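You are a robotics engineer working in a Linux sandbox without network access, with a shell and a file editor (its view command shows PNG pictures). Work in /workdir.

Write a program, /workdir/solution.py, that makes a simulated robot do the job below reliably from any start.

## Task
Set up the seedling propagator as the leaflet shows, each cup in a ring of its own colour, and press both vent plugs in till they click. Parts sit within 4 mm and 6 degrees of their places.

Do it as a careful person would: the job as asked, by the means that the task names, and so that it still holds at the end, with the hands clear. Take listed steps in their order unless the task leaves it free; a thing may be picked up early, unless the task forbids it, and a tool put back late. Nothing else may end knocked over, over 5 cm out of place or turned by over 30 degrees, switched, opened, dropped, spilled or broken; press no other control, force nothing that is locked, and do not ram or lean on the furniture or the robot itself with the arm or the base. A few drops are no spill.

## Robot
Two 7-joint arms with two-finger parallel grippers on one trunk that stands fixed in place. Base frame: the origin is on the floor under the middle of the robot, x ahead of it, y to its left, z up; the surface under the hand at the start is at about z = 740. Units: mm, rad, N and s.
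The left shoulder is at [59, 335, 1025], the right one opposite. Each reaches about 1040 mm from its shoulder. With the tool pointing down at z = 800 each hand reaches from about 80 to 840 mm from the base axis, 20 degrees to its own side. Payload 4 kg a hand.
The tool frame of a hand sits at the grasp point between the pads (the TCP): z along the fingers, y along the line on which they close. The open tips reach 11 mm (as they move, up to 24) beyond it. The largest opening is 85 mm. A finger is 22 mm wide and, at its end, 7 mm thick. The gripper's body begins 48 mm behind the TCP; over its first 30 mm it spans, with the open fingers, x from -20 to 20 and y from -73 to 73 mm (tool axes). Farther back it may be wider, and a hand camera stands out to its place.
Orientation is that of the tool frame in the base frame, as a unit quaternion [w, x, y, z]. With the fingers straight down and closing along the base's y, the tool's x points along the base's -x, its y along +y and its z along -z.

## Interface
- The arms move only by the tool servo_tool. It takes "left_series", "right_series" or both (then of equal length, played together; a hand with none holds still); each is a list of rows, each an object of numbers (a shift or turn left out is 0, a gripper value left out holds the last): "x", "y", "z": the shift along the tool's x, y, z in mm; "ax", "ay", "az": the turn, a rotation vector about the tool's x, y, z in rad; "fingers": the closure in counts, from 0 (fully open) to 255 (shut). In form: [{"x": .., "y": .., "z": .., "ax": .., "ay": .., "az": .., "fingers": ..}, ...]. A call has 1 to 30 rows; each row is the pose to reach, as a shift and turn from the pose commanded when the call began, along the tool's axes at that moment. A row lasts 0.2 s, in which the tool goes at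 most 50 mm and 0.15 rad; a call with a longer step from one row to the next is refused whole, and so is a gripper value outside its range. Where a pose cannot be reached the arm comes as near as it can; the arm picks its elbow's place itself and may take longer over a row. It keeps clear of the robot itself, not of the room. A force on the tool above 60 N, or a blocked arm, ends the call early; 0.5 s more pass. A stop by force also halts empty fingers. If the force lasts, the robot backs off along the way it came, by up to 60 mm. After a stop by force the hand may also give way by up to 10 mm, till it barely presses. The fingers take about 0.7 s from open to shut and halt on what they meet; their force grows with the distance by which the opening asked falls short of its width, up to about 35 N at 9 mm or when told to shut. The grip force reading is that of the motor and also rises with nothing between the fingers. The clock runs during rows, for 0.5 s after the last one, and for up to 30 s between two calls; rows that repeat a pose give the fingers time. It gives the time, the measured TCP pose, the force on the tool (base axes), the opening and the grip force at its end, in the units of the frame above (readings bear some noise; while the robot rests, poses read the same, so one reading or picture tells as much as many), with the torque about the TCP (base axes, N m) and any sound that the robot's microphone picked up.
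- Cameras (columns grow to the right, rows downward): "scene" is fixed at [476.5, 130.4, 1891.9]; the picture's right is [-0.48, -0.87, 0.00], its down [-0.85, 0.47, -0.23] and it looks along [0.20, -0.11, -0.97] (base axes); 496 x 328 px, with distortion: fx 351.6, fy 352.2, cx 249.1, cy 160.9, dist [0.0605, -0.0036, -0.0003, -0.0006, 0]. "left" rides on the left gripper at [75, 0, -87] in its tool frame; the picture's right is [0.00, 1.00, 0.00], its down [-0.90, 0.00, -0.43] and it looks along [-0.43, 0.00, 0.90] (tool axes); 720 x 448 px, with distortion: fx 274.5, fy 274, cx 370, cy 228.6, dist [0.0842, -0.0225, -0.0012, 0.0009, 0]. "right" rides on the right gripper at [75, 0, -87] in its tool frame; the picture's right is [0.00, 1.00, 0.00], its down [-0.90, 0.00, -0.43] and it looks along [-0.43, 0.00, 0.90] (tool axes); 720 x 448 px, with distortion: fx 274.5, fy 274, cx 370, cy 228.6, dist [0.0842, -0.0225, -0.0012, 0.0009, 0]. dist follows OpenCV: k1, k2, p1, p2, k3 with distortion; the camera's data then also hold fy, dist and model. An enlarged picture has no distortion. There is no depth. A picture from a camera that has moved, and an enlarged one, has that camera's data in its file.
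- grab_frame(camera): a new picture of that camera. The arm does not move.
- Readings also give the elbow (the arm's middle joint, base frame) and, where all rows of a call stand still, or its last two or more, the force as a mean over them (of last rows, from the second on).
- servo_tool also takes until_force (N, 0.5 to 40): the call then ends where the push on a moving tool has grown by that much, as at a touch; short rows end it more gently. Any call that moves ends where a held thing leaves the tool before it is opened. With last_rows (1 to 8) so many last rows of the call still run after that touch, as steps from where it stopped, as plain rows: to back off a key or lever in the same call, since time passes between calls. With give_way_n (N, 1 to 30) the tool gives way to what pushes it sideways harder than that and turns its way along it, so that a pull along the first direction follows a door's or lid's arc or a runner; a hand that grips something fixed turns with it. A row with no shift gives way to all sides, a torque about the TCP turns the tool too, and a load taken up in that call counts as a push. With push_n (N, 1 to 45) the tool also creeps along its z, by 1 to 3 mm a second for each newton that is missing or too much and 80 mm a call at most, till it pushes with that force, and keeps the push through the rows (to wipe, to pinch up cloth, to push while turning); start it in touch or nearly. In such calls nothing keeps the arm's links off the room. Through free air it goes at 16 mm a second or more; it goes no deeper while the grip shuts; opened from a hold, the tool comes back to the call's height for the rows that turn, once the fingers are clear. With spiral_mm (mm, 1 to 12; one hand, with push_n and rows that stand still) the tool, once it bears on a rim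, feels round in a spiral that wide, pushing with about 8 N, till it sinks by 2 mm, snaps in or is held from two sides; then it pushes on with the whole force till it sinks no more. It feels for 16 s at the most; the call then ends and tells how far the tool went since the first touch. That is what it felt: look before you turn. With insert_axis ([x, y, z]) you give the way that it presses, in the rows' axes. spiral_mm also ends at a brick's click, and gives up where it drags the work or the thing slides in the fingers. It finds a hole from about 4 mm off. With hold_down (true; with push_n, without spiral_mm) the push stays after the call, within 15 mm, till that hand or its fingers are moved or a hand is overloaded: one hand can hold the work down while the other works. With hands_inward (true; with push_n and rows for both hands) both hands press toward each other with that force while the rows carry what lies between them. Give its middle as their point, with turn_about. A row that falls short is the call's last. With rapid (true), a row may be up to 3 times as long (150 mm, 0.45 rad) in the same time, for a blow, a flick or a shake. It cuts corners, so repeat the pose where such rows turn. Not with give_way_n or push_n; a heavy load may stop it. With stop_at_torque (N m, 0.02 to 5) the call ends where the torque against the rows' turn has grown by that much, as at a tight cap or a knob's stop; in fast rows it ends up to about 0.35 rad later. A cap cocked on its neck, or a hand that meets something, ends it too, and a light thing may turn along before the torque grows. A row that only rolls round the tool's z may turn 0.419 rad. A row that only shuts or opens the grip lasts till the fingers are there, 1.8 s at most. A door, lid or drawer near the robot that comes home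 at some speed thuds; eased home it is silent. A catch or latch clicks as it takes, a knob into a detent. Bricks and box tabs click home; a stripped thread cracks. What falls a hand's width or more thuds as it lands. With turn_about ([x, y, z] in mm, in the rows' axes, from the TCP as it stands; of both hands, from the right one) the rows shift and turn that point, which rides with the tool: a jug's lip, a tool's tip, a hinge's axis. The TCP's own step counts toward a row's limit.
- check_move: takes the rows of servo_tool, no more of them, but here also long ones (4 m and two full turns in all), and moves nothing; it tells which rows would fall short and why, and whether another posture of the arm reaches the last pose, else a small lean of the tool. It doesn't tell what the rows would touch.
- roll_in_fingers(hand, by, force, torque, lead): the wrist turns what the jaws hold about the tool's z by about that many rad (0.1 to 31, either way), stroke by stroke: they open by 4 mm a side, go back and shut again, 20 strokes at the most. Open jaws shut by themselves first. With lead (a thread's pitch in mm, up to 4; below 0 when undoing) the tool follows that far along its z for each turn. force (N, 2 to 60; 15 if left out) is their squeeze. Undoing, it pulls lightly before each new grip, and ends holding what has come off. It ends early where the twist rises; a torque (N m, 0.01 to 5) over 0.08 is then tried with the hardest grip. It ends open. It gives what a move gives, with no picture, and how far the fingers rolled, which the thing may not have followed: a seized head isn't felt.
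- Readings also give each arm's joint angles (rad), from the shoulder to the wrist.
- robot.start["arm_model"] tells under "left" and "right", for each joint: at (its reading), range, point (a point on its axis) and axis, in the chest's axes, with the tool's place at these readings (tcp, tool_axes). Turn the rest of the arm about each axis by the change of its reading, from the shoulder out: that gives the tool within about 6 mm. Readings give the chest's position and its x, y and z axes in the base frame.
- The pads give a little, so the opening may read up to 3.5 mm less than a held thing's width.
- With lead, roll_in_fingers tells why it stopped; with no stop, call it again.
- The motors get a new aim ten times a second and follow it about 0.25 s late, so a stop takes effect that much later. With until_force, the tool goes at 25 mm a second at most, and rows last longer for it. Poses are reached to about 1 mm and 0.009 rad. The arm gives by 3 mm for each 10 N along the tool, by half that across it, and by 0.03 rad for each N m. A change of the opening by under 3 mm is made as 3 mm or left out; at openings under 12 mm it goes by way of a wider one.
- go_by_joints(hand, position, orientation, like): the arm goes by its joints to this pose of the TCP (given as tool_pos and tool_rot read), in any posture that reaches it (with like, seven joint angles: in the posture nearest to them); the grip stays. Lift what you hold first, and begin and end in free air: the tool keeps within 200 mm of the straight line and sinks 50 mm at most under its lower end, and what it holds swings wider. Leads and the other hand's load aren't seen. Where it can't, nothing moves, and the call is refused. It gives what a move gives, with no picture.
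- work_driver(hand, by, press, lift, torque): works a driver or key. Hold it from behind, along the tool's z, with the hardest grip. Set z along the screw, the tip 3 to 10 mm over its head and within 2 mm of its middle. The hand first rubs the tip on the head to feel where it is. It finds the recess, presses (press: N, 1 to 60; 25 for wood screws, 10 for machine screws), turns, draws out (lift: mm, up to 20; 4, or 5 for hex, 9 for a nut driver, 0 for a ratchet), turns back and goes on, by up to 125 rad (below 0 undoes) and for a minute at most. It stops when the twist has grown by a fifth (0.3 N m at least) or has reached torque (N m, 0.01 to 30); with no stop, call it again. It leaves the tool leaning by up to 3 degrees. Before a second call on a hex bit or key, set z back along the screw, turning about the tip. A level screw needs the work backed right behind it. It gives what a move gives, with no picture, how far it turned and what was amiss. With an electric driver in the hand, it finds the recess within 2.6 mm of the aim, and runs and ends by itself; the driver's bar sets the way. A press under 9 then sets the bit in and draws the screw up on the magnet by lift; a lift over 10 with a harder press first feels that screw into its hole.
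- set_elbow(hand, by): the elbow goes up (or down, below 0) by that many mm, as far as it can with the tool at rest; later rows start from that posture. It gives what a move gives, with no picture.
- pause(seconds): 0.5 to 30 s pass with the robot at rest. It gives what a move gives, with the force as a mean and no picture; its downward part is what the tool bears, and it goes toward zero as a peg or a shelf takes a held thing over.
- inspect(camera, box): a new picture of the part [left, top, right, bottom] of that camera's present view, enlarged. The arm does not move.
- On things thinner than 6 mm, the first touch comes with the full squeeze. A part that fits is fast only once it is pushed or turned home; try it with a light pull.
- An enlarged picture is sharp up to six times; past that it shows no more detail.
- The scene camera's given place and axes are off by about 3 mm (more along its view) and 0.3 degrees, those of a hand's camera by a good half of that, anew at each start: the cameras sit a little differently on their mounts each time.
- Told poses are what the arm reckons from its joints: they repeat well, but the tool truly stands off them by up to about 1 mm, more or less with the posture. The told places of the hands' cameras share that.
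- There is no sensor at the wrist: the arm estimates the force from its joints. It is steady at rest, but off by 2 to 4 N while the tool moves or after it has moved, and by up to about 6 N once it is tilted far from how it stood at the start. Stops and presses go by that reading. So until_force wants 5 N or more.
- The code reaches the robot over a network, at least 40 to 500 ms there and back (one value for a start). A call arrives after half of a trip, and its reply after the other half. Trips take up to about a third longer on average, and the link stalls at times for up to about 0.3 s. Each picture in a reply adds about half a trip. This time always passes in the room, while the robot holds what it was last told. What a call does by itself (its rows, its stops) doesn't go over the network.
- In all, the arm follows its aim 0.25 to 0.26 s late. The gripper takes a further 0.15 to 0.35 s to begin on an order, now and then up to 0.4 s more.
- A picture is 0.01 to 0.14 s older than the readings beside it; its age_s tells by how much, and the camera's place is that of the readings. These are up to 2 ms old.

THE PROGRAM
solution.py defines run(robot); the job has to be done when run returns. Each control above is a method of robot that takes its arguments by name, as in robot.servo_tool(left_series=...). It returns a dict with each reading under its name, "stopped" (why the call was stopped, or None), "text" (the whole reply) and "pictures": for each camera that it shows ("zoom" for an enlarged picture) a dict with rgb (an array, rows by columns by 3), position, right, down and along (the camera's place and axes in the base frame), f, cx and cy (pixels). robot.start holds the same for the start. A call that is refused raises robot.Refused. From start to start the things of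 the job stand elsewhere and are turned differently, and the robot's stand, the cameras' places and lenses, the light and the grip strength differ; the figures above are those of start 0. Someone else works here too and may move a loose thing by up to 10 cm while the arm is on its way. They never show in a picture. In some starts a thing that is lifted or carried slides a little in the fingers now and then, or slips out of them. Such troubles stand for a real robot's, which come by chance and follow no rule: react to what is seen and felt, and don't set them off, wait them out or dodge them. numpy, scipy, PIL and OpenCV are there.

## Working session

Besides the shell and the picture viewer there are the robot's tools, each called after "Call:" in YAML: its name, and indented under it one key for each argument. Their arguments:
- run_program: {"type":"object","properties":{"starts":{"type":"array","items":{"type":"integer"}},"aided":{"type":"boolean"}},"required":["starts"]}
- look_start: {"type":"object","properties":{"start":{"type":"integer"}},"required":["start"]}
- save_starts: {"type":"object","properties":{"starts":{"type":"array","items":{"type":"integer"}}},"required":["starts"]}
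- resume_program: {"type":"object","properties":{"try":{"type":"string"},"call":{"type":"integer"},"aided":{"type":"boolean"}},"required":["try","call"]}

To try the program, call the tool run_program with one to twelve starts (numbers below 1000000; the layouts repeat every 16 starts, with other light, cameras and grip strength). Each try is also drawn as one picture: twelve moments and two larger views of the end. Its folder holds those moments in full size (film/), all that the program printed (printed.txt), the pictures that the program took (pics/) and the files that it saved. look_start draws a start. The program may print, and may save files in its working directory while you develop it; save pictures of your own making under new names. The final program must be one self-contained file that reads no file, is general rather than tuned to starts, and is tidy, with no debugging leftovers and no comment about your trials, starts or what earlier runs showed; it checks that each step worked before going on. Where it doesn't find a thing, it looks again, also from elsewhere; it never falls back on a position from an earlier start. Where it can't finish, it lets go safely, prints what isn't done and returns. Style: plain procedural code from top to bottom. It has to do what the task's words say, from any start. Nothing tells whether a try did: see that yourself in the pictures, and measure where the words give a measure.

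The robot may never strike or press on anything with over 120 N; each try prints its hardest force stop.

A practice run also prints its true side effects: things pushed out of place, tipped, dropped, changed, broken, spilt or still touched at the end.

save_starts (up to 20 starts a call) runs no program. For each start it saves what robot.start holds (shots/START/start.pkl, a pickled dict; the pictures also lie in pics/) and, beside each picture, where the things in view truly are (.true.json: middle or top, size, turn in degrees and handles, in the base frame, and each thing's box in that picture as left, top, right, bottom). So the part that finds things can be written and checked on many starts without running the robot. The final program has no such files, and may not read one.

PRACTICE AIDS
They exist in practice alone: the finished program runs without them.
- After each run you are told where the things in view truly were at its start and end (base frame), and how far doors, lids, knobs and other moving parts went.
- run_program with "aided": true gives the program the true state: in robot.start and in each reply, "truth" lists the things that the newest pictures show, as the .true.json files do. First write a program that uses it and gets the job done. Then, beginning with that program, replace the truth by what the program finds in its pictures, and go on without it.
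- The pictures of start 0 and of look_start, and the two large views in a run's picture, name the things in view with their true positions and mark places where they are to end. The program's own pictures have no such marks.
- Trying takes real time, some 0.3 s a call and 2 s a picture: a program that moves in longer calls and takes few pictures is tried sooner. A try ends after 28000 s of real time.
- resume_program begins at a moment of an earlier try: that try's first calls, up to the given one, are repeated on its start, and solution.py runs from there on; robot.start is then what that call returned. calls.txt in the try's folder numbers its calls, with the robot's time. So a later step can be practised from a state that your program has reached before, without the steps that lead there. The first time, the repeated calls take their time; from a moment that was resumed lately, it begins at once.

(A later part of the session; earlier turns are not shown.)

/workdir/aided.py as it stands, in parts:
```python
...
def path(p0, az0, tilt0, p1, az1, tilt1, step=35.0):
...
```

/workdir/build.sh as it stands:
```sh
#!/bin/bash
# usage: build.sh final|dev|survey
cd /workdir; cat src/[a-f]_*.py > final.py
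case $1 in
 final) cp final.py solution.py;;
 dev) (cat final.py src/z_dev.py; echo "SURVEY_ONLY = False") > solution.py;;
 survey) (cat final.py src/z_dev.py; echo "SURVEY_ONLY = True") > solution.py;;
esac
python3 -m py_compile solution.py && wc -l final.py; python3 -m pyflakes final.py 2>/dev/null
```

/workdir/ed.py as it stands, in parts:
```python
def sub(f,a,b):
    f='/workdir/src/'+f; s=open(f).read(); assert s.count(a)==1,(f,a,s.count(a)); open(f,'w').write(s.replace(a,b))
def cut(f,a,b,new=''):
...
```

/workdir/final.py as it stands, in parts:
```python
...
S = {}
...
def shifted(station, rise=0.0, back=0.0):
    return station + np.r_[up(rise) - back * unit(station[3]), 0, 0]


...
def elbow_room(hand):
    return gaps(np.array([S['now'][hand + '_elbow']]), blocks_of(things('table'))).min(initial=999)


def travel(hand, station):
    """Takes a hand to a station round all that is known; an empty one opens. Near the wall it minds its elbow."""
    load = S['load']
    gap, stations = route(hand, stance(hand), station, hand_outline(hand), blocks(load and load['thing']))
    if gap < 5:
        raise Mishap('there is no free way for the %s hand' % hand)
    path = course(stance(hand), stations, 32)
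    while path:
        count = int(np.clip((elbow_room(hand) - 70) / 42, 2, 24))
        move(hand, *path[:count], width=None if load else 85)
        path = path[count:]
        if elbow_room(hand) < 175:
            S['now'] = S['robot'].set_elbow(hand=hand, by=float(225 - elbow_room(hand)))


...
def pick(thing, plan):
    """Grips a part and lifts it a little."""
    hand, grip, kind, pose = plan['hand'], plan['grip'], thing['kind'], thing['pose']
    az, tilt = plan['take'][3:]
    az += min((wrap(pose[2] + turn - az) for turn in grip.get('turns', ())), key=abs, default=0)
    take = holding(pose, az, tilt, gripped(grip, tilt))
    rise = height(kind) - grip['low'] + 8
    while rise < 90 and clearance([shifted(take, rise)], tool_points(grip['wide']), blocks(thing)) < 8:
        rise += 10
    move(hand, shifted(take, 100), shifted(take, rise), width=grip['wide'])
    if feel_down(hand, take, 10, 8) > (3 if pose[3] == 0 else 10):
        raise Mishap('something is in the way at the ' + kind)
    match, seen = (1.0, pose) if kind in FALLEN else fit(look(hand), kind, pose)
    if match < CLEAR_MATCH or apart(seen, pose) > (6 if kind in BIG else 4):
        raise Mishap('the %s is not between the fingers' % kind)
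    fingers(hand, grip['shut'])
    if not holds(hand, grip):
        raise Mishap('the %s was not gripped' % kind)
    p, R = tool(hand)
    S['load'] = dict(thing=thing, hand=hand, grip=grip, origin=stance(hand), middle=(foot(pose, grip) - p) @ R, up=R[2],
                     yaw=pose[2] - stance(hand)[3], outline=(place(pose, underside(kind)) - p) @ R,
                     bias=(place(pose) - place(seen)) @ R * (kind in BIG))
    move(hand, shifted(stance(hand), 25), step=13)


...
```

```bash
cd /workdir; awk '/#15[6-9] |#16[0-9] |#17[0-6] |#19[0-6] /' runs/047_start333/log.txt | cut -c1-190; grep -n "PLAN.*cup" runs/047_start333/log.txt | cut -c1-200
```

```text
  #156 315 let_go/fingers l [858.4, 126.5, 808.2] F[-0.3, 2.8, -0.9] w52.7 el[450, 375, 1175] q[-0.1, 1.2, -0.6, 0.9, 0.1, 0.5, 0.8]  
  #157 317 let_go/move l [858.0, 125.7, 878.3] F[1.3, 2.5, -0.6] w52.7 el[435, 371, 1211] q[-0.1, 1.1, -0.5, 0.9, 0.0, 0.6, 0.7]  
  #158 319 seated/travel/move l [837.0, 146.9, 918.4] F[0.8, 3.5, -0.6] w85.3 el[411, 388, 1249] q[-0.1, 1.0, -0.6, 1.0, 0.0, 0.7, 0.7]  
  #159 pic 34 seated/look
  #160 325 get_ready/park/travel/move l [499.5, 389.4, 1081.3] F[1.6, 0.6, 0.7] w85.3 el[162, 364, 1432] q[-0.3, 0.3, -0.2, 1.4, 0.0, 1.3, 0.1]  
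  #161 327 examine/examine/travel/move r [566.4, -399.0, 1022.3] F[0.2, 0.9, 2.7] w85.3 el[200, -287, 1418] q[0.3, 0.3, 0.7, 1.6, -0.3, 1.0, 0.4]  
  #162 329 examine/examine/travel/move r [648.1, -421.1, 948.1] F[-0.7, 0.5, 2.6] w85.3 el[252, -305, 1398] q[0.2, 0.5, 0.5, 1.8, -0.7, 0.4, 0.6]  
  #163 330 examine/examine/travel/move r [684.9, -434.1, 909.5] F[0.8, 0.2, 3.5] w85.3 el[281, -369, 1381] q[-0.2, 0.6, 0.0, 1.9, -0.9, 0.0, 0.9]  
  #164 331 examine/examine/travel r [684.9, -434.2, 909.5] F[0.6, 0.2, 3.5] w85.3 el[281, -369, 1381] q[-0.2, 0.6, 0.0, 1.9, -0.9, 0.0, 0.9]  [('right hand out of reach, approached as far as
  #165 pic 35 examine/examine/look
  #166 335 pick/move r [712.5, -437.9, 856.4] F[0.5, 1.1, 4.8] w63.2 el[323, -412, 1342] q[-0.3, 0.7, -0.2, 1.8, -0.9, -0.1, 1.0]  
  #167 338 pick/feel_down/feel_down/move r [713.9, -437.8, 800.1] F[2.9, 0.1, 3.6] w63.2 el[351, -462, 1299] q[-0.4, 0.9, -0.4, 1.8, -0.8, -0.3, 1.0]  
  #168 pic 36 pick/look
  #169 340 pick/fingers r [713.9, -437.8, 800.4] F[0.9, 0.4, 3.8] w44.5 el[351, -462, 1299] q[-0.4, 0.9, -0.4, 1.8, -0.8, -0.3, 1.0]  
  #170 341 pick/move r [714.1, -438.5, 825.2] F[1.6, -0.3, 2.2] w44.5 el[339, -441, 1319] q[-0.4, 0.8, -0.3, 1.8, -0.8, -0.2, 1.0]  
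  #171 343 aim/hover/travel/move r [713.4, -438.2, 880.0] F[-0.2, 0.9, 2.2] w44.5 el[313, -383, 1356] q[-0.2, 0.7, -0.0, 1.8, -0.9, 0.0, 1.0]  
  #172 344 aim/hover/travel r [713.3, -438.4, 879.7] F[-0.2, 0.9, 2.2] w44.5 el[313, -383, 1356] q[-0.2, 0.7, -0.0, 1.8, -0.9, 0.0, 1.0]  [('right hand out of reach, approached as far as the
  #173 345 aim/hover/travel/move r [714.2, -438.3, 936.4] F[1.8, -0.4, 3.9] w44.5 el[293, -319, 1374] q[0.1, 0.6, 0.4, 1.7, -0.9, 0.2, 0.8]  
  #174 347 aim/hover/travel/move r [742.0, -352.8, 935.6] F[1.6, -0.6, 5.6] w44.5 el[303, -293, 1366] q[0.2, 0.6, 0.3, 1.7, -0.9, 0.3, 0.9]  
  #175 348 aim/hover/travel/move r [775.0, -238.6, 935.8] F[1.9, -0.1, 2.5] w44.5 el[319, -253, 1347] q[0.3, 0.7, 0.4, 1.5, -0.8, 0.4, 0.8]  
  #176 350 aim/hover/travel/move r [803.4, -98.3, 935.4] F[1.1, 0.4, 2.5] w44.5 el[342, -207, 1311] q[0.4, 0.8, 0.3, 1.3, -0.8, 0.5, 0.7]  
  #190 376 examine/examine/travel/move r [565.9, -300.7, 909.8] F[3.0, 1.8, 2.9] w85.3 el[207, -328, 1419] q[0.0, 0.4, -0.0, 2.2, -0.9, 0.0, 0.9]  
  #191 pic 39 examine/examine/look
  #192 379 pick/move r [594.9, -300.0, 857.0] F[1.0, -0.4, 3.4] w63.2 el[275, -371, 1384] q[-0.2, 0.6, -0.3, 2.1, -0.9, -0.2, 0.9]  
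  #193 382 pick/feel_down/feel_down/move r [594.8, -299.0, 800.1] F[2.3, 0.9, 3.1] w63.2 el[329, -412, 1337] q[-0.3, 0.7, -0.5, 2.1, -0.7, -0.4, 0.8]  
  #194 pic 40 pick/look
  #195 385 pick/fingers r [594.9, -299.1, 800.4] F[2.0, 0.3, 3.4] w44.5 el[329, -411, 1337] q[-0.3, 0.7, -0.5, 2.1, -0.7, -0.4, 0.8]  
  #196 386 pick/move r [595.1, -299.5, 825.0] F[2.0, -0.3, 2.8] w44.5 el[306, -395, 1359] q[-0.2, 0.7, -0.4, 2.1, -0.7, -0.3, 0.8]  
281:PLAN white cup [627.5 100.    0.    0. ] -> [863.9  55.3 -90.    9. ] effort 6.8 left [-20.5  35. ] [-7.9 35. ] 45 0.2s
321:PLAN red cup [ 667.5 -117.5    0.     0. ] -> [864.7 122.  -90.    9. ] effort 12.9 left [-34.1  40. ] [-43.8  40. ] 45 0.2s
358:PLAN yellow cup [ 722.5 -440.     0.     0. ] -> [865.7 -11.1 -89.8   9. ] effort 12.8 right [-8.3 40. ] [30.5 40. ] 45 0.1s
405:PLAN white cup [ 602.5 -297.5    0.     0. ] -> [779.   54.5 -90.2   9. ] effort 5.0 right [ 3.6 35. ] [26.6 35. ] 45 0.1s
446:PLAN yellow cup [ 662.5 -205.     0.     0. ] -> [779.1 120.6 -89.9   9. ] effort 6.5 left [-39.2  35. ] [-45.4  35. ] 45 0.2s
488:PLAN red cup [ 720.  -302.5    0.     0. ] -> [781.7 -10.5 -89.9   9. ] effort 5.3 right [ 2.6 35. ] [42.5 35. ] 45 0.1s
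```

```bash
cd /workdir; python3 - <<'E'
import sys; sys.path.insert(0,'/workdir/src'); sys.path.insert(0,'/workdir')
from ed import *
sub('d_motion.py','''def travel(hand, station):''','''def mind_elbow(hand):
    """Raises an elbow that nears the wall, which swings it inward."""
    if elbow_room(hand) < 175:
        S['now'] = S['robot'].set_elbow(hand=hand, by=float(225 - elbow_room(hand)))


def travel(hand, station):''')
sub('d_motion.py','''        path = path[count:]
        if elbow_room(hand) < 175:
            S['now'] = S['robot'].set_elbow(hand=hand, by=float(225 - elbow_room(hand)))
''','''        path = path[count:]
        mind_elbow(hand)
''')
sub('d_motion.py','''an empty one opens. Near the wall it minds its elbow."""''','''an empty one opens. Near the wall it goes in short stretches."""''')
sub('f_job.py','''shifted(take, rise), width=grip['wide'])
''','''shifted(take, rise), width=grip['wide'])
    mind_elbow(hand)
''')
E
cat ed.py; ./build.sh dev; grep -n "mind_elbow" final.py
```

```text
def sub(f,a,b):
    f='/workdir/src/'+f; s=open(f).read(); assert s.count(a)==1,(f,a,s.count(a)); open(f,'w').write(s.replace(a,b))
def cut(f,a,b,new=''):
    f='/workdir/src/'+f; s=open(f).read(); i=s.index(a); j=s.index(b,i); open(f,'w').write(s[:i]+new+s[j:])
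1341 final.py
700:def mind_elbow(hand):
717:        mind_elbow(hand)
1016:    mind_elbow(hand)
```

Call:
run_program:
  starts: [336,337,340,341,343,344,345,346,348,349,350,365]
  aided: true

```text
start 336: the program ran to its end; ended at 638 s after 357 calls; force stops 0; side effects: none; picture: runs/048_start336/film.png
truly, at the start (base frame, mm): deck leg middle [535.0, -5.0, 762.0], turned -88.0 degrees; deck leg middle [555.0, 201.0, 762.0], turned -133.0 degrees; deck leg middle [564.0, 299.0, 762.0], turned -104.0 degrees; deck leg middle [572.0, 421.0, 762.0], turned -180.0 degrees; cup deck middle [803.0, -324.0, 756.0], turned -87.0 degrees; red seedling cup middle [597.0, -274.0, 782.0], turned -106.0 degrees; white seedling cup middle [605.0, -71.0, 782.0], turned -7.0 degrees; yellow seedling cup middle [654.0, -455.0, 782.0], turned -37.0 degrees; yellow seedling cup middle [616.0, 3.0, 782.0], turned 62.0 degrees; white seedling cup middle [608.0, -201.0, 782.0], turned 110.0 degrees; red seedling cup middle [647.0, -350.0, 782.0], turned 90.0 degrees; clear dome middle [763.0, 273.0, 805.0], turned -96.0 degrees; vent plug middle [541.0, -169.0, 749.0], turned 12.0 degrees; vent plug middle [570.0, 104.0, 749.0], turned 96.0 degrees; propagator base middle [773.0, -45.0, 755.0], turned -90.0 degrees
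truly, at the end (base frame, mm): deck leg middle [710.0, -146.0, 766.0], turned -164.0 degrees; deck leg middle [836.0, -145.0, 766.0], turned 176.0 degrees; deck leg middle [835.0, 53.0, 766.0], turned -107.0 degrees; deck leg middle [709.0, 52.0, 766.0], turned 179.0 degrees; cup deck middle [773.0, -47.0, 794.0], turned -90.0 degrees; red seedling cup middle [815.0, 20.0, 791.0], turned -131.0 degrees; white seedling cup middle [815.0, -46.0, 791.0], turned -31.0 degrees; yellow seedling cup middle [815.0, -112.0, 791.0], turned 38.0 degrees; yellow seedling cup middle [730.0, 18.0, 791.0], turned 47.0 degrees; white seedling cup middle [732.0, -47.0, 791.0], turned 134.0 degrees; red seedling cup middle [732.0, -113.0, 791.0], turned 138.0 degrees; clear dome middle [771.0, -46.0, 823.0], turned -90.0 degrees; vent plug middle [771.0, -121.0, 874.0], turned 10.0 degrees; vent plug middle [772.0, 29.0, 874.0], turned 96.0 degrees
t171 Looking again, as something is in the way at the leg
t638 The propagator is set up.
t638 calls 357 elbow-wall 159 lens {'l': 1.004, 'r': 1.002} cpu 103

start 337: the program ran to its end; ended at 595 s after 326 calls; force stops 0; side effects: none; picture: runs/048_start337/film.png
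truly, at the start (base frame, mm): deck leg middle [621.0, 227.0, 762.0], turned -176.0 degrees; deck leg middle [640.0, 160.0, 762.0], turned -162.0 degrees; deck leg middle [622.0, 316.0, 762.0], turned -158.0 degrees; deck leg middle [546.0, 21.0, 762.0], turned 100.0 degrees; cup deck middle [879.0, -361.0, 756.0], turned 77.0 degrees; red seedling cup middle [688.0, -318.0, 782.0], turned -50.0 degrees; white seedling cup middle [586.0, -357.0, 782.0], turned -128.0 degrees; yellow seedling cup middle [568.0, -47.0, 782.0], turned 31.0 degrees; yellow seedling cup middle [581.0, -254.0, 782.0], turned 75.0 degrees; white seedling cup middle [559.0, -498.0, 782.0], turned 113.0 degrees; red seedling cup middle [678.0, -237.0, 782.0], turned 16.0 degrees; clear dome middle [798.0, 289.0, 805.0], turned -97.0 degrees; vent plug middle [598.0, 35.0, 749.0], turned 76.0 degrees; vent plug middle [589.0, -136.0, 749.0], turned 68.0 degrees
truly, at the end (base frame, mm): deck leg middle [834.0, 54.0, 766.0], turned -172.0 degrees; deck leg middle [708.0, 55.0, 766.0], turned -147.0 degrees; deck leg middle [708.0, -143.0, 766.0], turned 114.0 degrees; cup deck middle [770.0, -44.0, 794.0], turned 90.0 degrees; red seedling cup middle [728.0, -110.0, 791.0], turned -4.0 degrees; white seedling cup middle [728.0, -44.0, 791.0], turned -102.0 degrees; yellow seedling cup middle [728.0, 23.0, 791.0], turned 22.0 degrees; yellow seedling cup middle [812.0, -111.0, 791.0], turned 133.0 degrees; white seedling cup middle [813.0, -44.0, 791.0], turned 128.0 degrees; red seedling cup middle [813.0, 23.0, 791.0], turned 15.0 degrees; clear dome middle [771.0, -44.0, 823.0], turned -90.0 degrees; vent plug middle [771.0, 31.0, 874.0], turned 79.0 degrees; vent plug middle [771.0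, -119.0, 874.0], turned 67.0 degrees
t595 The propagator is set up.
t595 calls 326 elbow-wall 162 lens {'l': 0.986, 'r': 1.0} cpu 78

start 340: the program ran to its end; ended at 603 s after 337 calls; force stops 0; side effects: none; picture: runs/048_start340/film.png
truly, at the start (base frame, mm): deck leg middle [573.0, -174.0, 762.0], turned 50.0 degrees; deck leg middle [727.0, 70.0, 762.0], turned -167.0 degrees; deck leg middle [664.0, -51.0, 762.0], turned -14.0 degrees; deck leg middle [607.0, 45.0, 762.0], turned -58.0 degrees; cup deck middle [849.0, -394.0, 756.0], turned 89.0 degrees; red seedling cup middle [683.0, -503.0, 782.0], turned -66.0 degrees; white seedling cup middle [706.0, -412.0, 782.0], turned -111.0 degrees; yellow seedling cup middle [647.0, -129.0, 782.0], turned 114.0 degrees; yellow seedling cup middle [671.0, -207.0, 782.0], turned -68.0 degrees; white seedling cup middle [670.0, -321.0, 782.0], turned 88.0 degrees; red seedling cup middle [609.0, -399.0, 782.0], turned 11.0 degrees; clear dome middle [804.0, 270.0, 805.0], turned -68.0 degrees; vent plug middle [611.0, -269.0, 749.0], turned -26.0 degrees; vent plug middle [628.0, 184.0, 749.0], turned -158.0 degrees
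truly, at the end (base frame, mm): deck leg middle [760.0, 4.0, 766.0], turned -151.0 degrees; deck leg middle [760.0, -195.0, 766.0], turned -18.0 degrees; deck leg middle [885.0, 3.0, 766.0], turned -39.0 degrees; cup deck middle [822.0, -95.0, 794.0], turned 90.0 degrees; red seedling cup middle [779.0, -160.0, 791.0], turned -11.0 degrees; white seedling cup middle [780.0, -95.0, 791.0], turned -88.0 degrees; yellow seedling cup middle [781.0, -30.0, 791.0], turned 104.0 degrees; yellow seedling cup middle [864.0, -161.0, 791.0], turned -47.0 degrees; white seedling cup middle [865.0, -95.0, 791.0], turned 72.0 degrees; red seedling cup middle [865.0, -29.0, 791.0], turned 7.0 degrees; clear dome middle [824.0, -95.0, 823.0], turned -90.0 degrees; vent plug middle [824.0, -170.0, 874.0], turned -20.0 degrees; vent plug middle [824.0, -20.0, 874.0], turned -169.0 degrees
t603 The propagator is set up.
t603 calls 337 elbow-wall 182 lens {'l': 1.013, 'r': 1.003} cpu 78

start 341: the program ran to its end; ended at 715 s after 387 calls; force stops 0; side effects: none; picture: runs/048_start341/film.png
truly, at the start (base frame, mm): deck leg middle [573.0, 32.0, 762.0], turned -1.0 degrees; deck leg middle [604.0, 313.0, 762.0], turned -76.0 degrees; deck leg middle [687.0, 441.0, 762.0], turned 138.0 degrees; deck leg middle [628.0, 239.0, 762.0], turned -123.0 degrees; cup deck middle [812.0, -338.0, 756.0], turned -86.0 degrees; red seedling cup middle [652.0, -226.0, 782.0], turned -88.0 degrees; white seedling cup middle [669.0, -303.0, 782.0], turned -144.0 degrees; yellow seedling cup middle [538.0, -261.0, 782.0], turned -127.0 degrees; yellow seedling cup middle [601.0, -458.0, 782.0], turned 156.0 degrees; white seedling cup middle [529.0, -362.0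, 782.0], turned 27.0 degrees; red seedling cup middle [606.0, -83.0, 782.0], turned -125.0 degrees; clear dome middle [939.0, 301.0, 805.0], turned -172.0 degrees; vent plug middle [577.0, -181.0, 749.0], turned 75.0 degrees; vent plug middle [712.0, 142.0, 749.0], turned 143.0 degrees; propagator base middle [773.0, -45.0, 755.0], turned -90.0 degrees
truly, at the end (base frame, mm): deck leg middle [834.0, -145.0, 766.0], turned -23.0 degrees; deck leg middle [836.0, 52.0, 766.0], turned -63.0 degrees; deck leg middle [711.0, 54.0, 766.0], turned 137.0 degrees; deck leg middle [708.0, -144.0, 766.0], turned -129.0 degrees; cup deck middle [772.0, -46.0, 794.0], turned -91.0 degrees; red seedling cup middle [729.0, -111.0, 791.0], turned -50.0 degrees; white seedling cup middle [730.0, -45.0, 791.0], turned -147.0 degrees; yellow seedling cup middle [731.0, 21.0, 791.0], turned -123.0 degrees; yellow seedling cup middle [814.0, -112.0, 791.0], turned -126.0 degrees; white seedling cup middle [813.0, -46.0, 791.0], turned 41.0 degrees; red seedling cup middle [815.0, 20.0, 791.0], turned -162.0 degrees; clear dome middle [772.0, -46.0, 823.0], turned 90.0 degrees; vent plug middle [772.0, -121.0, 874.0], turned 75.0 degrees; vent plug middle [772.0, 29.0, 874.0], turned 137.0 degrees
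t293 Looking again, as the cup is not between the fingers
t715 The propagator is set up.
t715 calls 387 elbow-wall 194 lens {'l': 1.004, 'r': 1.004} cpu 101

start 343: the program ran to its end; ended at 1185 s after 569 calls; force stops 0; side effects: none; picture: runs/048_start343/film.png
truly, at the start (base frame, mm): deck leg middle [655.0, 290.0, 762.0], turned 28.0 degrees; deck leg middle [592.0, -39.0, 762.0], turned -129.0 degrees; deck leg middle [677.0, -2.0, 762.0], turned -81.0 degrees; deck leg middle [569.0, 153.0, 762.0], turned -140.0 degrees; cup deck middle [908.0, -483.0, 756.0], turned -163.0 degrees; red seedling cup middle [634.0, -153.0, 782.0], turned 150.0 degrees; white seedling cup middle [669.0, -251.0, 782.0], turned 43.0 degrees; yellow seedling cup middle [597.0, -476.0, 782.0], turned 117.0 degrees; yellow seedling cup middle [767.0, -292.0, 782.0], turned -1.0 degrees; white seedling cup middle [621.0, -353.0, 782.0], turned -61.0 degrees; red seedling cup middle [701.0, -388.0, 782.0], turned -132.0 degrees; clear dome middle [867.0, 274.0, 805.0], turned 15.0 degrees; vent plug middle [706.0, 74.0, 749.0], turned 66.0 degrees; vent plug middle [699.0, 122.0, 749.0], turned -1.0 degrees; propagator base middle [823.0, -95.0, 755.0], turned -90.0 degrees
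truly, at the end (base frame, mm): deck leg middle [760.0, 5.0, 766.0], turned 38.0 degrees; deck leg middle [760.0, -193.0, 766.0], turned -154.0 degrees; deck leg middle [886.0, -193.0, 766.0], turned -116.0 degrees; deck leg middle [886.0, 5.0, 766.0], turned -140.0 degrees; cup deck middle [823.0, -93.0, 794.0], turned -90.0 degrees; red seedling cup middle [866.0, -27.0, 791.0], turned 144.0 degrees; white seedling cup middle [864.0, -92.0, 791.0], turned 40.0 degrees; yellow seedling cup middle [863.0, -159.0, 791.0], turned 172.0 degrees; yellow seedling cup middle [782.0, -26.0, 791.0], turned -31.0 degrees; white seedling cup middle [780.0, -92.0, 791.0], turned -40.0 degrees; red seedling cup middle [780.0, -158.0, 791.0], turned -84.0 degrees; clear dome middle [822.0, -94.0, 823.0], turned -90.0 degrees; vent plug middle [823.0, -169.0, 874.0], turned 67.0 degrees; vent plug middle [822.0, -19.0, 874.0], turned 24.0 degrees
t219 Looking again, as the deck is not between the fingers
t473 Looking again, as the right hand did not get through: stopped in row 5 (right hand): the held thing left the tool; the commanded pose is now the measured one
t638 Looking again, as the cup is not where it was
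t708 Looking again, as the right hand did not get through: stopped in row 3 (right hand): the held thing left the tool; the commanded pose is now the measured one
t853 Looking again, as the right hand did not get through: stopped in row 5 (right hand): the held thing left the tool; the commanded pose is now the measured one
t1185 The propagator is set up.
t1185 calls 569 elbow-wall 176 lens {'l': 1.008, 'r': 1.017} cpu 272

start 344: the program ran to its end; ended at 780 s after 394 calls; force stops 0; side effects: none; picture: runs/048_start344/film.png
truly, at the start (base frame, mm): deck leg middle [627.0, -29.0, 762.0], turned 77.0 degrees; deck leg middle [609.0, 237.0, 762.0], turned 91.0 degrees; deck leg middle [546.0, 14.0, 762.0], turned 30.0 degrees; deck leg middle [652.0, 104.0, 762.0], turned 94.0 degrees; cup deck middle [824.0, -368.0, 756.0], turned -90.0 degrees; red seedling cup middle [661.0, -454.0, 782.0], turned 2.0 degrees; white seedling cup middle [550.0, -283.0, 782.0], turned -62.0 degrees; yellow seedling cup middle [669.0, -574.0, 782.0], turned 23.0 degrees; yellow seedling cup middle [618.0, -374.0, 782.0], turned -16.0 degrees; white seedling cup middle [589.0, -166.0, 782.0], turned 86.0 degrees; red seedling cup middle [683.0, -279.0, 782.0], turned 18.0 degrees; clear dome middle [888.0, 288.0, 805.0], turned -155.0 degrees; vent plug middle [586.0, 133.0, 749.0], turned -104.0 degrees; vent plug middle [549.0, -59.0, 749.0], turned -23.0 degrees; propagator base middle [773.0, -95.0, 755.0], turned -90.0 degrees
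truly, at the end (base frame, mm): deck leg middle [708.0, -194.0, 766.0], turned 43.0 degrees; deck leg middle [709.0, 3.0, 766.0], turned 104.0 degrees; deck leg middle [834.0, -195.0, 766.0], turned 18.0 degrees; deck leg middle [835.0, 3.0, 766.0], turned 112.0 degrees; cup deck middle [772.0, -96.0, 794.0], turned -90.0 degrees; red seedling cup middle [730.0, -162.0, 791.0], turned 55.0 degrees; white seedling cup middle [730.0, -96.0, 791.0], turned -49.0 degrees; yellow seedling cup middle [814.0, -162.0, 791.0], turned 105.0 degrees; yellow seedling cup middle [730.0, -30.0, 791.0], turned -49.0 degrees; white seedling cup middle [815.0, -96.0, 791.0], turned 77.0 degrees; red seedling cup middle [815.0, -30.0, 791.0], turned -3.0 degrees; clear dome middle [771.0, -96.0, 823.0], turned 90.0 degrees; vent plug middle [772.0, -21.0, 874.0], turned -109.0 degrees; vent plug middle [771.0, -171.0, 874.0], turned -38.0 degrees
t257 Looking again, as the deck is not between the fingers
t780 The propagator is set up.
t780 calls 394 elbow-wall 223 lens {'l': 1.004, 'r': 0.996} cpu 107

start 345: the program ran to its end; ended at 786 s after 390 calls; force stops 0; side effects: none; picture: runs/048_start345/film.png
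truly, at the start (base frame, mm): deck leg middle [671.0, 174.0, 762.0], turned 106.0 degrees; deck leg middle [679.0, 300.0, 762.0], turned 83.0 degrees; deck leg middle [632.0, 215.0, 762.0], turned -4.0 degrees; deck leg middle [582.0, 97.0, 762.0], turned -132.0 degrees; cup deck middle [872.0, -285.0, 756.0], turned -102.0 degrees; red seedling cup middle [716.0, -384.0, 782.0], turned -55.0 degrees; white seedling cup middle [651.0, 87.0, 782.0], turned -62.0 degrees; yellow seedling cup middle [608.0, -384.0, 782.0], turned 7.0 degrees; yellow seedling cup middle [715.0, -263.0, 782.0], turned -38.0 degrees; white seedling cup middle [615.0, -245.0, 782.0], turned -89.0 degrees; red seedling cup middle [641.0, -50.0, 782.0], turned -178.0 degrees; clear dome middle [835.0, 325.0, 805.0], turned 75.0 degrees; vent plug middle [604.0, 12.0, 749.0], turned -16.0 degrees; vent plug middle [674.0, -166.0, 749.0], turned 166.0 degrees
truly, at the end (base frame, mm): deck leg middle [886.0, -94.0, 766.0], turned 75.0 degrees; deck leg middle [758.0, 103.0, 766.0], turned 90.0 degrees; deck leg middle [884.0, 104.0, 766.0], turned 2.0 degrees; deck leg middle [760.0, -96.0, 766.0], turned -121.0 degrees; cup deck middle [821.0, 4.0, 794.0], turned -90.0 degrees; red seedling cup middle [780.0, -62.0, 791.0], turned -2.0 degrees; white seedling cup middle [864.0, 4.0, 791.0], turned -51.0 degrees; yellow seedling cup middle [862.0, -62.0, 791.0], turned 59.0 degrees; yellow seedling cup middle [779.0, 70.0, 791.0], turned -36.0 degrees; white seedling cup middle [780.0, 4.0, 791.0], turned -75.0 degrees; red seedling cup middle [863.0, 70.0, 791.0], turned 166.0 degrees; clear dome middle [822.0, 5.0, 823.0], turned 91.0 degrees; vent plug middle [821.0, 80.0, 874.0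], turned -5.0 degrees; vent plug middle [823.0, -70.0, 874.0], turned 170.0 degrees
t255 Looking again, as the deck is not between the fingers
t786 The propagator is set up.
t786 calls 390 elbow-wall 174 lens {'l': 1.009, 'r': 1.0} cpu 102

start 346: the program ran to its end; ended at 640 s after 353 calls; force stops 0; side effects: none; picture: runs/048_start346/film.png
truly, at the start (base frame, mm): deck leg middle [647.0, 240.0, 762.0], turned 32.0 degrees; deck leg middle [548.0, 417.0, 762.0], turned 134.0 degrees; deck leg middle [641.0, 310.0, 762.0], turned -104.0 degrees; deck leg middle [588.0, 237.0, 762.0], turned -147.0 degrees; cup deck middle [732.0, -217.0, 756.0], turned -79.0 degrees; red seedling cup middle [581.0, -272.0, 782.0], turned -147.0 degrees; white seedling cup middle [543.0, 46.0, 782.0], turned 60.0 degrees; yellow seedling cup middle [820.0, -403.0, 782.0], turned -2.0 degrees; yellow seedling cup middle [627.0, -35.0, 782.0], turned -169.0 degrees; white seedling cup middle [613.0, 30.0, 782.0], turned 176.0 degrees; red seedling cup middle [568.0, -182.0, 782.0], turned -174.0 degrees; clear dome middle [841.0, 433.0, 805.0], turned -151.0 degrees; vent plug middle [626.0, 143.0, 749.0], turned 143.0 degrees; vent plug middle [543.0, -64.0, 749.0], turned 59.0 degrees; propagator base middle [773.0, 55.0, 755.0], turned -90.0 degrees
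truly, at the end (base frame, mm): deck leg middle [711.0, -45.0, 766.0], turned -49.0 degrees; deck leg middle [711.0, 154.0, 766.0], turned 131.0 degrees; deck leg middle [837.0, 154.0, 766.0], turned -94.0 degrees; deck leg middle [837.0, -44.0, 766.0], turned 178.0 degrees; cup deck middle [774.0, 55.0, 794.0], turned -90.0 degrees; red seedling cup middle [733.0, -11.0, 791.0], turned -108.0 degrees; white seedling cup middle [817.0, 55.0, 791.0], turned 89.0 degrees; yellow seedling cup middle [817.0, -11.0, 791.0], turned 64.0 degrees; yellow seedling cup middle [733.0, 120.0, 791.0], turned 175.0 degrees; white seedling cup middle [732.0, 55.0, 791.0], turned -168.0 degrees; red seedling cup middle [817.0, 120.0, 791.0], turned 165.0 degrees; clear dome middle [775.0, 54.0, 823.0], turned -90.0 degrees; vent plug middle [775.0, 129.0, 874.0], turned 145.0 degrees; vent plug middle [775.0, -21.0, 874.0], turned 55.0 degrees
t640 The propagator is set up.
t640 calls 353 elbow-wall 199 lens {'l': 1.003, 'r': 1.004} cpu 82

start 348: the program ran to its end; ended at 811 s after 433 calls; force stops 0; side effects: none; picture: runs/048_start348/film.png
truly, at the start (base frame, mm): deck leg middle [531.0, -295.0, 762.0], turned 166.0 degrees; deck leg middle [547.0, 242.0, 762.0], turned 11.0 degrees; deck leg middle [599.0, 127.0, 762.0], turned 166.0 degrees; deck leg middle [624.0, 308.0, 762.0], turned 117.0 degrees; cup deck middle [813.0, -420.0, 756.0], turned -90.0 degrees; red seedling cup middle [615.0, -364.0, 782.0], turned -13.0 degrees; white seedling cup middle [544.0, -585.0, 782.0], turned -84.0 degrees; yellow seedling cup middle [677.0, -562.0, 782.0], turned -57.0 degrees; yellow seedling cup middle [627.0, -469.0, 782.0], turned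 6.0 degrees; white seedling cup middle [627.0, -279.0, 782.0], turned -143.0 degrees; red seedling cup middle [533.0, -367.0, 782.0], turned 147.0 degrees; clear dome middle [805.0, 226.0, 805.0], turned -95.0 degrees; vent plug middle [563.0, -208.0, 749.0], turned 114.0 degrees; vent plug middle [610.0, 31.0, 749.0], turned 82.0 degrees; propagator base middle [773.0, -145.0, 755.0], turned -90.0 degrees
truly, at the end (base frame, mm): deck leg middle [834.0, -244.0, 766.0], turned 170.0 degrees; deck leg middle [835.0, -46.0, 766.0], turned 14.0 degrees; deck leg middle [708.0, -244.0, 766.0], turned 125.0 degrees; deck leg middle [709.0, -46.0, 766.0], turned 131.0 degrees; cup deck middle [771.0, -145.0, 794.0], turned -90.0 degrees; red seedling cup middle [729.0, -212.0, 791.0], turned 41.0 degrees; white seedling cup middle [814.0, -145.0, 791.0], turned -55.0 degrees; yellow seedling cup middle [814.0, -211.0, 791.0], turned 44.0 degrees; yellow seedling cup middle [730.0, -79.0, 791.0], turned -22.0 degrees; white seedling cup middle [730.0, -145.0, 791.0], turned -132.0 degrees; red seedling cup middle [814.0, -79.0, 791.0], turned 138.0 degrees; clear dome middle [771.0, -146.0, 823.0], turned -91.0 degrees; vent plug middle [771.0, -221.0, 874.0], turned 110.0 degrees; vent plug middle [772.0, -71.0, 874.0], turned 81.0 degrees
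t291 Looking again, as the right hand did not get through: stopped in row 3 (right hand): the held thing left the tool; the commanded pose is now the measured one
t392 Looking again, as the cup is not between the fingers
t625 Looking again, as the dome stays on the rim
t811 The propagator is set up.
t811 calls 433 elbow-wall 161 lens {'l': 0.998, 'r': 0.998} cpu 136

start 349: the program ran to its end; ended at 693 s after 377 calls; force stops 0; side effects: none; picture: runs/048_start349/film.png
truly, at the start (base frame, mm): deck leg middle [581.0, -5.0, 762.0], turned -151.0 degrees; deck leg middle [659.0, 292.0, 762.0], turned 83.0 degrees; deck leg middle [651.0, 478.0, 762.0], turned -79.0 degrees; deck leg middle [742.0, 295.0, 762.0], turned 111.0 degrees; cup deck middle [881.0, -226.0, 756.0], turned -85.0 degrees; red seedling cup middle [665.0, -116.0, 782.0], turned -83.0 degrees; white seedling cup middle [627.0, 98.0, 782.0], turned -27.0 degrees; yellow seedling cup middle [722.0, -439.0, 782.0], turned -180.0 degrees; yellow seedling cup middle [661.0, -206.0, 782.0], turned 21.0 degrees; white seedling cup middle [601.0, -299.0, 782.0], turned -27.0 degrees; red seedling cup middle [718.0, -304.0, 782.0], turned -144.0 degrees; clear dome middle [1026.0, 402.0, 805.0], turned -174.0 degrees; vent plug middle [587.0, -231.0, 749.0], turned 126.0 degrees; vent plug middle [594.0, 208.0, 749.0], turned 35.0 degrees
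truly, at the end (base frame, mm): deck leg middle [884.0, -43.0, 766.0], turned -165.0 degrees; deck leg middle [759.0, -43.0, 766.0], turned 80.0 degrees; deck leg middle [760.0, 155.0, 766.0], turned -84.0 degrees; deck leg middle [885.0, 154.0, 766.0], turned 122.0 degrees; cup deck middle [822.0, 55.0, 794.0], turned -90.0 degrees; red seedling cup middle [864.0, 121.0, 791.0], turned -93.0 degrees; white seedling cup middle [781.0, 55.0, 791.0], turned -27.0 degrees; yellow seedling cup middle [864.0, -11.0, 791.0], turned -139.0 degrees; yellow seedling cup middle [779.0, 122.0, 791.0], turned 11.0 degrees; white seedling cup middle [865.0, 55.0, 791.0], turned 36.0 degrees; red seedling cup middle [780.0, -11.0, 791.0], turned -103.0 degrees; clear dome middle [821.0, 55.0, 823.0], turned -90.0 degrees; vent plug middle [821.0, -20.0, 874.0], turned 141.0 degrees; vent plug middle [822.0, 130.0, 874.0], turned 33.0 degrees
t390 Looking again, as the cup is not between the fingers
t693 The propagator is set up.
t693 calls 377 elbow-wall 130 lens {'l': 0.997, 'r': 0.993} cpu 101

start 350: the program ran to its end; ended at 690 s after 345 calls; force stops 0; side effects: none; picture: runs/048_start350/film.png
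truly, at the start (base frame, mm): deck leg middle [549.0, 257.0, 762.0], turned -37.0 degrees; deck leg middle [638.0, 16.0, 762.0], turned -167.0 degrees; deck leg middle [635.0, -148.0, 762.0], turned 80.0 degrees; deck leg middle [591.0, 186.0, 762.0], turned 180.0 degrees; cup deck middle [854.0, -460.0, 756.0], turned -125.0 degrees; red seedling cup middle [640.0, -503.0, 782.0], turned 137.0 degrees; white seedling cup middle [651.0, -317.0, 782.0], turned -178.0 degrees; yellow seedling cup middle [626.0, -231.0, 782.0], turned 114.0 degrees; yellow seedling cup middle [574.0, -313.0, 782.0], turned 11.0 degrees; white seedling cup middle [535.0, -498.0, 782.0], turned 178.0 degrees; red seedling cup middle [555.0, -181.0, 782.0], turned 90.0 degrees; clear dome middle [786.0, 221.0, 805.0], turned 166.0 degrees; vent plug middle [534.0, 95.0, 749.0], turned 172.0 degrees; vent plug middle [646.0, -402.0, 749.0], turned -35.0 degrees
truly, at the end (base frame, mm): deck leg middle [710.0, 5.0, 766.0], turned -24.0 degrees; deck leg middle [835.0, -194.0, 766.0], turned 177.0 degrees; deck leg middle [709.0, -193.0, 766.0], turned 76.0 degrees; deck leg middle [836.0, 5.0, 766.0], turned -169.0 degrees; cup deck middle [773.0, -95.0, 794.0], turned -90.0 degrees; red seedling cup middle [731.0, -161.0, 791.0], turned -165.0 degrees; white seedling cup middle [731.0, -94.0, 791.0], turned -172.0 degrees; yellow seedling cup middle [733.0, -28.0, 791.0], turned 110.0 degrees; yellow seedling cup middle [815.0, -160.0, 791.0], turned 71.0 degrees; white seedling cup middle [815.0, -94.0, 791.0], turned -160.0 degrees; red seedling cup middle [816.0, -29.0, 791.0], turned 69.0 degrees; clear dome middle [774.0, -94.0, 823.0], turned 90.0 degrees; vent plug middle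 [774.0, -19.0, 874.0], turned 170.0 degrees; vent plug middle [774.0, -169.0, 874.0], turned -17.0 degrees
t690 The propagator is set up.
t690 calls 345 elbow-wall 224 lens {'l': 1.007, 'r': 1.0} cpu 81

start 365: the program ran to its end; ended at 662 s after 366 calls; force stops 0; side effects: none; picture: runs/048_start365/film.png
truly, at the start (base frame, mm): deck leg middle [581.0, -5.0, 762.0], turned -151.0 degrees; deck leg middle [659.0, 292.0, 762.0], turned 83.0 degrees; deck leg middle [651.0, 478.0, 762.0], turned -79.0 degrees; deck leg middle [742.0, 295.0, 762.0], turned 111.0 degrees; cup deck middle [881.0, -226.0, 756.0], turned -85.0 degrees; red seedling cup middle [665.0, -116.0, 782.0], turned -83.0 degrees; white seedling cup middle [627.0, 98.0, 782.0], turned -27.0 degrees; yellow seedling cup middle [722.0, -439.0, 782.0], turned -180.0 degrees; yellow seedling cup middle [661.0, -206.0, 782.0], turned 21.0 degrees; white seedling cup middle [601.0, -299.0, 782.0], turned -27.0 degrees; red seedling cup middle [718.0, -304.0, 782.0], turned -144.0 degrees; clear dome middle [1026.0, 402.0, 805.0], turned -174.0 degrees; vent plug middle [587.0, -231.0, 749.0], turned 126.0 degrees; vent plug middle [594.0, 208.0, 749.0], turned 35.0 degrees
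truly, at the end (base frame, mm): deck leg middle [884.0, -44.0, 766.0], turned -167.0 degrees; deck leg middle [758.0, -44.0, 766.0], turned 80.0 degrees; deck leg middle [758.0, 154.0, 766.0], turned -84.0 degrees; deck leg middle [884.0, 154.0, 766.0], turned 131.0 degrees; cup deck middle [821.0, 56.0, 794.0], turned -90.0 degrees; red seedling cup middle [863.0, 122.0, 791.0], turned -94.0 degrees; white seedling cup middle [863.0, 56.0, 791.0], turned -15.0 degrees; yellow seedling cup middle [862.0, -11.0, 791.0], turned -129.0 degrees; yellow seedling cup middle [779.0, 121.0, 791.0], turned 15.0 degrees; white seedling cup middle [778.0, 55.0, 791.0], turned -4.0 degrees; red seedling cup middle [778.0, -11.0, 791.0], turned -104.0 degrees; clear dome middle [820.0, 56.0, 823.0], turned -91.0 degrees; vent plug middle [820.0, -19.0, 874.0], turned 137.0 degrees; vent plug middle [821.0, 131.0, 874.0], turned 34.0 degrees
t662 The propagator is set up.
t662 calls 366 elbow-wall 136 lens {'l': 1.007, 'r': 1.009} cpu 82
```

```bash
cd /workdir; grep -B12 -A3 "PRINT Looking again" runs/048_start336/log.txt | cut -c1-200 | head -20; grep STOCK runs/048_start336/log.txt | cut -c1-520; echo; grep -B26 "dome stays on the rim" runs/048_start348/log.txt | cut -c1-210 | head -30
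```

```text
  #79 160 examine/examine/travel/move r [504.3, -349.7, 1056.0] F[0.9, 0.1, -0.4] w85.2 el[152, -395, 1429] q[-0.6, 0.3, -0.6, 1.6, 0.2, 1.2, -0.0]  
  #80 161 examine/examine/travel/move r [511.4, -261.3, 1005.6] F[0.2, 0.1, 0.2] w85.2 el[154, -378, 1432] q[-0.4, 0.3, -0.7, 1.8, 0.2, 0.8, -0.1]  
  #81 163 examine/examine/travel/move r [511.9, -160.9, 956.0] F[-1.8, -0.6, -1.1] w85.2 el[187, -358, 1425] q[-0.2, 0.3, -0.7, 2.0, 0.4, 0.5, -0.4]  
  #82 165 examine/examine/travel/move r [499.6, -26.0, 893.5] F[-0.3, -0.2, -0.6] w85.2 el[197, -215, 1405] q[0.7, 0.4, 0.1, 2.1, 0.9, -0.0, -1.0]  
  #83 166 examine/examine/travel/move r [499.7, -26.3, 893.5] F[-1.0, 1.0, -0.9] w85.2 el[199, -216, 1405] q[0.7, 0.4, 0.1, 2.1, 0.9, -0.0, -1.0]  
  #84 pic 18 examine/examine/look
    fit leg 0.54 [534.4  -6.    0.    0. ] err [-0.6 -1.   0.   0. ] tilt 0
    fit leg 0.54 [534.4  -6.    0.    0. ] err [-0.6 -1.   0.   0. ] tilt 0
    EXAMINED True leg None [534.4  -6.    0.    0. ] 0.99
  #85 170 pick/move r [526.5, -9.9, 819.2] F[-0.5, -0.5, 0.2] w37.2 el[234, -130, 1352] q[0.9, 0.7, 0.4, 2.1, 0.8, -0.2, -0.9]  
  #86 171 pick/feel_down/feel_down/move r [527.1, -9.8, 804.5] F[0.1, -0.3, 0.1] w37.2 el[235, -112, 1339] q[0.9, 0.7, 0.4, 2.1, 0.7, -0.3, -0.9] stopped in row 3 (right hand): the force on the tool c
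    FELT10 short 21.1 miss [0.4 1. ] 
PRINT Looking again, as something is in the way at the leg
  #87 172 withdraw/fingers r [526.1, -10.4, 804.5] F[-0.1, 0.2, 1.1] w44.5 el[235, -112, 1339] q[0.9, 0.7, 0.4, 2.1, 0.7, -0.3, -0.9]  
  #88 174 withdraw/move r [526.6, -10.1, 915.2] F[-1.8, 0.0, 0.3] w44.5 el[225, -248, 1403] q[0.5, 0.5, -0.2, 2.0, 0.9, 0.2, -0.9]  
  #89 177 get_ready/park/travel/move r [528.7, -178.3, 981.4] F[-0.5, 1.1, -0.4] w85.2 el[188, -367, 1424] q[-0.2, 0.3, -0.7, 1.9, 0.4, 0.7, -0.3]  
STOCK table [840.  -37.5 -90.    0. ] 0.00; leaflet [ 960.  -112.5  -90.     0. ] 0.00; base [772.5 -45.  -90.    0. ] 0.00; deck [ 802.5 -325.   -87.     0. ] 0.88; dome [762.5 272.5 -96.    0. ] 0.94; leg [532.5  -5.    0.    0. ] 0.90; leg [562.5 300.    0.    0. ] 0.90; leg [572.5 425.    0.    0. ] 0.88; leg [552.5 200.    0.    0. ] 0.81; white cup [605.  -72.5   0.    0. ] 0.93; white cup [ 607.5 -202.5    0.     0. ] 0.88; red cup [ 647.5 -350.     0.     0. ] 0.85; yellow cup [ 655.  -457.5    0.     0. ] 
STOCK table [840. -45. -90.   0.] 0.00; leaflet [ 957.5 -115.   -90.     0. ] 0.00; base [770.  -47.5 -90.    0. ] 0.00; leg [832.5  51.5 -90.    4. ] 0; leg [707.5  51.5 -90.    4. ] 2; leg [ 832.5 -146.5  -90.     4. ] 1; deck [ 802.5 -325.   -87.     0. ] 0.87; dome [762.5 272.5 -96.    0. ] 0.93; leg [535.   -7.5   0.    0. ] 0.49; white cup [605.  -72.5   0.    0. ] 0.95; white cup [ 607.5 -202.5    0.     0. ] 0.90; red cup [ 647.5 -352.5    0.     0. ] 0.89; yellow cup [ 655.  -457.5    0.     0. ] 0.86; red

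  #320 pic 69 pick/look
    fit dome 0.69 [806.4 226.9 -94.7  -1.6] err [ 1.4  0.9  0.3 -1.6] tilt 0
  #321 596 pick/fingers l [796.0, 228.3, 868.4] F[-2.1, -1.2, -0.9] w60.0 el[367, 269, 1305] q[0.2, 0.8, 0.1, 1.7, -0.1, -0.4, 0.0]  
  #322 598 pick/move l [795.8, 228.5, 893.0] F[-2.4, -1.2, -4.0] w60.0 el[353, 270, 1320] q[0.2, 0.8, 0.1, 1.7, -0.1, -0.3, 0.0]  
  #323 602 aim/hover/travel/move l [763.0, -143.6, 977.5] F[-1.4, -1.0, -3.2] w60.0 el[220, -20, 1193] q[1.2, 1.1, 1.1, 0.9, -0.4, 0.6, -0.7]  
  #324 pic 70 aim/look
    fit dome 0.66 [ 773.6 -143.3  -90.5  108.1] err [0.6 0.7 0.5 0.1] tilt 0
    fit dome 0.65 [ 773.7 -143.4  -90.5  108.1] err [0.7 0.6 0.5 0.1] tilt 0
    fit dome 0.49 [ 775.2 -140.5  -90.5  103.3] err [ 2.2  3.5  0.5 -4.7] tilt 0
    fit base 0.49 [ 771.1 -139.6  -91.5   -0.8] err [ 0.1  5.4 -1.5 -0.8] tilt 0
    fit base 0.32 [769.3 -60.9 -89.3   0.4] err [-1.7 84.1  0.7  0.4] tilt 0
  #325 604 lower/move l [762.0, -142.4, 976.8] F[-0.2, 0.2, -2.7] w60.0 el[221, -20, 1193] q[1.2, 1.1, 1.1, 0.9, -0.4, 0.6, -0.7]  
  #326 607 lower/feel_down/feel_down/move l [761.8, -141.5, 912.2] F[-0.7, -0.3, -3.4] w60.0 el[222, -33, 1164] q[1.2, 1.2, 1.0, 1.0, -0.4, 0.5, -0.7]  
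    FELT10 short 0.4 miss [-0.2  0.9] dome true off [0. 3.] yaw -1 z 43 tilt 0
  #327 608 seat_dome/touch_down/settle/move l [762.4, -142.8, 911.6] F[-1.6, -0.3, -1.8] w60.0 el[222, -33, 1162] q[1.2, 1.2, 1.0, 1.0, -0.4, 0.5, -0.7]  
  #328 612 touch_down/feel_down/feel_down/move l [762.2, -143.1, 898.1] F[-2.0, 1.1, 0.7] w60.0 el[223, -35, 1153] q[1.2, 1.2, 1.0, 1.0, -0.4, 0.5, -0.7] stopped in row 17 (left hand): the force on the tool cha
    FELT1 short 13.3 miss [ 0.2 -0.7] dome true off [0. 2.] yaw -1 z 28 tilt 1
  #329 613 lower/seat_dome/touch_down/move l [761.6, -142.6, 911.0] F[-0.6, -0.4, -1.9] w60.0 el[221, -33, 1164] q[1.2, 1.2, 1.0, 1.0, -0.4, 0.5, -0.7]  
  #330 614 seat_dome/touch_down/settle/move l [764.7, -142.9, 912.6] F[-1.5, -0.9, -1.9] w60.0 el[223, -33, 1159] q[1.2, 1.2, 1.0, 1.0, -0.4, 0.5, -0.7]  
  #331 615 seat_dome/touch_down/settle/move l [763.4, -142.6, 911.2] F[-0.9, -0.9, -2.4] w60.0 el[222, -33, 1163] q[1.2, 1.2, 1.0, 1.0, -0.4, 0.5, -0.7]  
  #332 619 touch_down/feel_down/feel_down/move l [763.2, -142.4, 895.7] F[-2.0, -0.4, -2.0] w60.0 el[223, -38, 1149] q[1.2, 1.3, 1.0, 1.0, -0.4, 0.5, -0.8] stopped in row 17 (left hand): the force on the tool c
    FELT1 short 10.9 miss [-0.6  0.2] dome true off [0. 4.] yaw -1 z 25 tilt 1
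  #333 620 lower/seat_dome/touch_down/move l [763.6, -142.3, 912.0] F[-1.1, 0.1, -3.8] w60.0 el[223, -31, 1165] q[1.2, 1.2, 1.0, 1.0, -0.4, 0.5, -0.7]  
  #334 621 seat_dome/touch_down/settle/move l [764.3, -144.8, 911.7] F[-1.7, -0.9, -3.1] w60.0 el[224, -33, 1158] q[1.2, 1.2, 1.0, 1.0, -0.4, 0.5, -0.8]  
  #335 625 touch_down/feel_down/feel_down/move l [763.5, -144.6, 897.5] F[-1.3, -0.3, -0.8] w60.0 el[222, -37, 1152] q[1.2, 1.3, 1.0, 1.0, -0.4, 0.5, -0.8] stopped in row 16 (left hand): the force on the tool c
    FELT1 short 12.7 miss [-0.4 -0.2] dome true off [2. 0.] yaw -1 z 28 tilt 0
PRINT Looking again, as the dome stays on the rim
```

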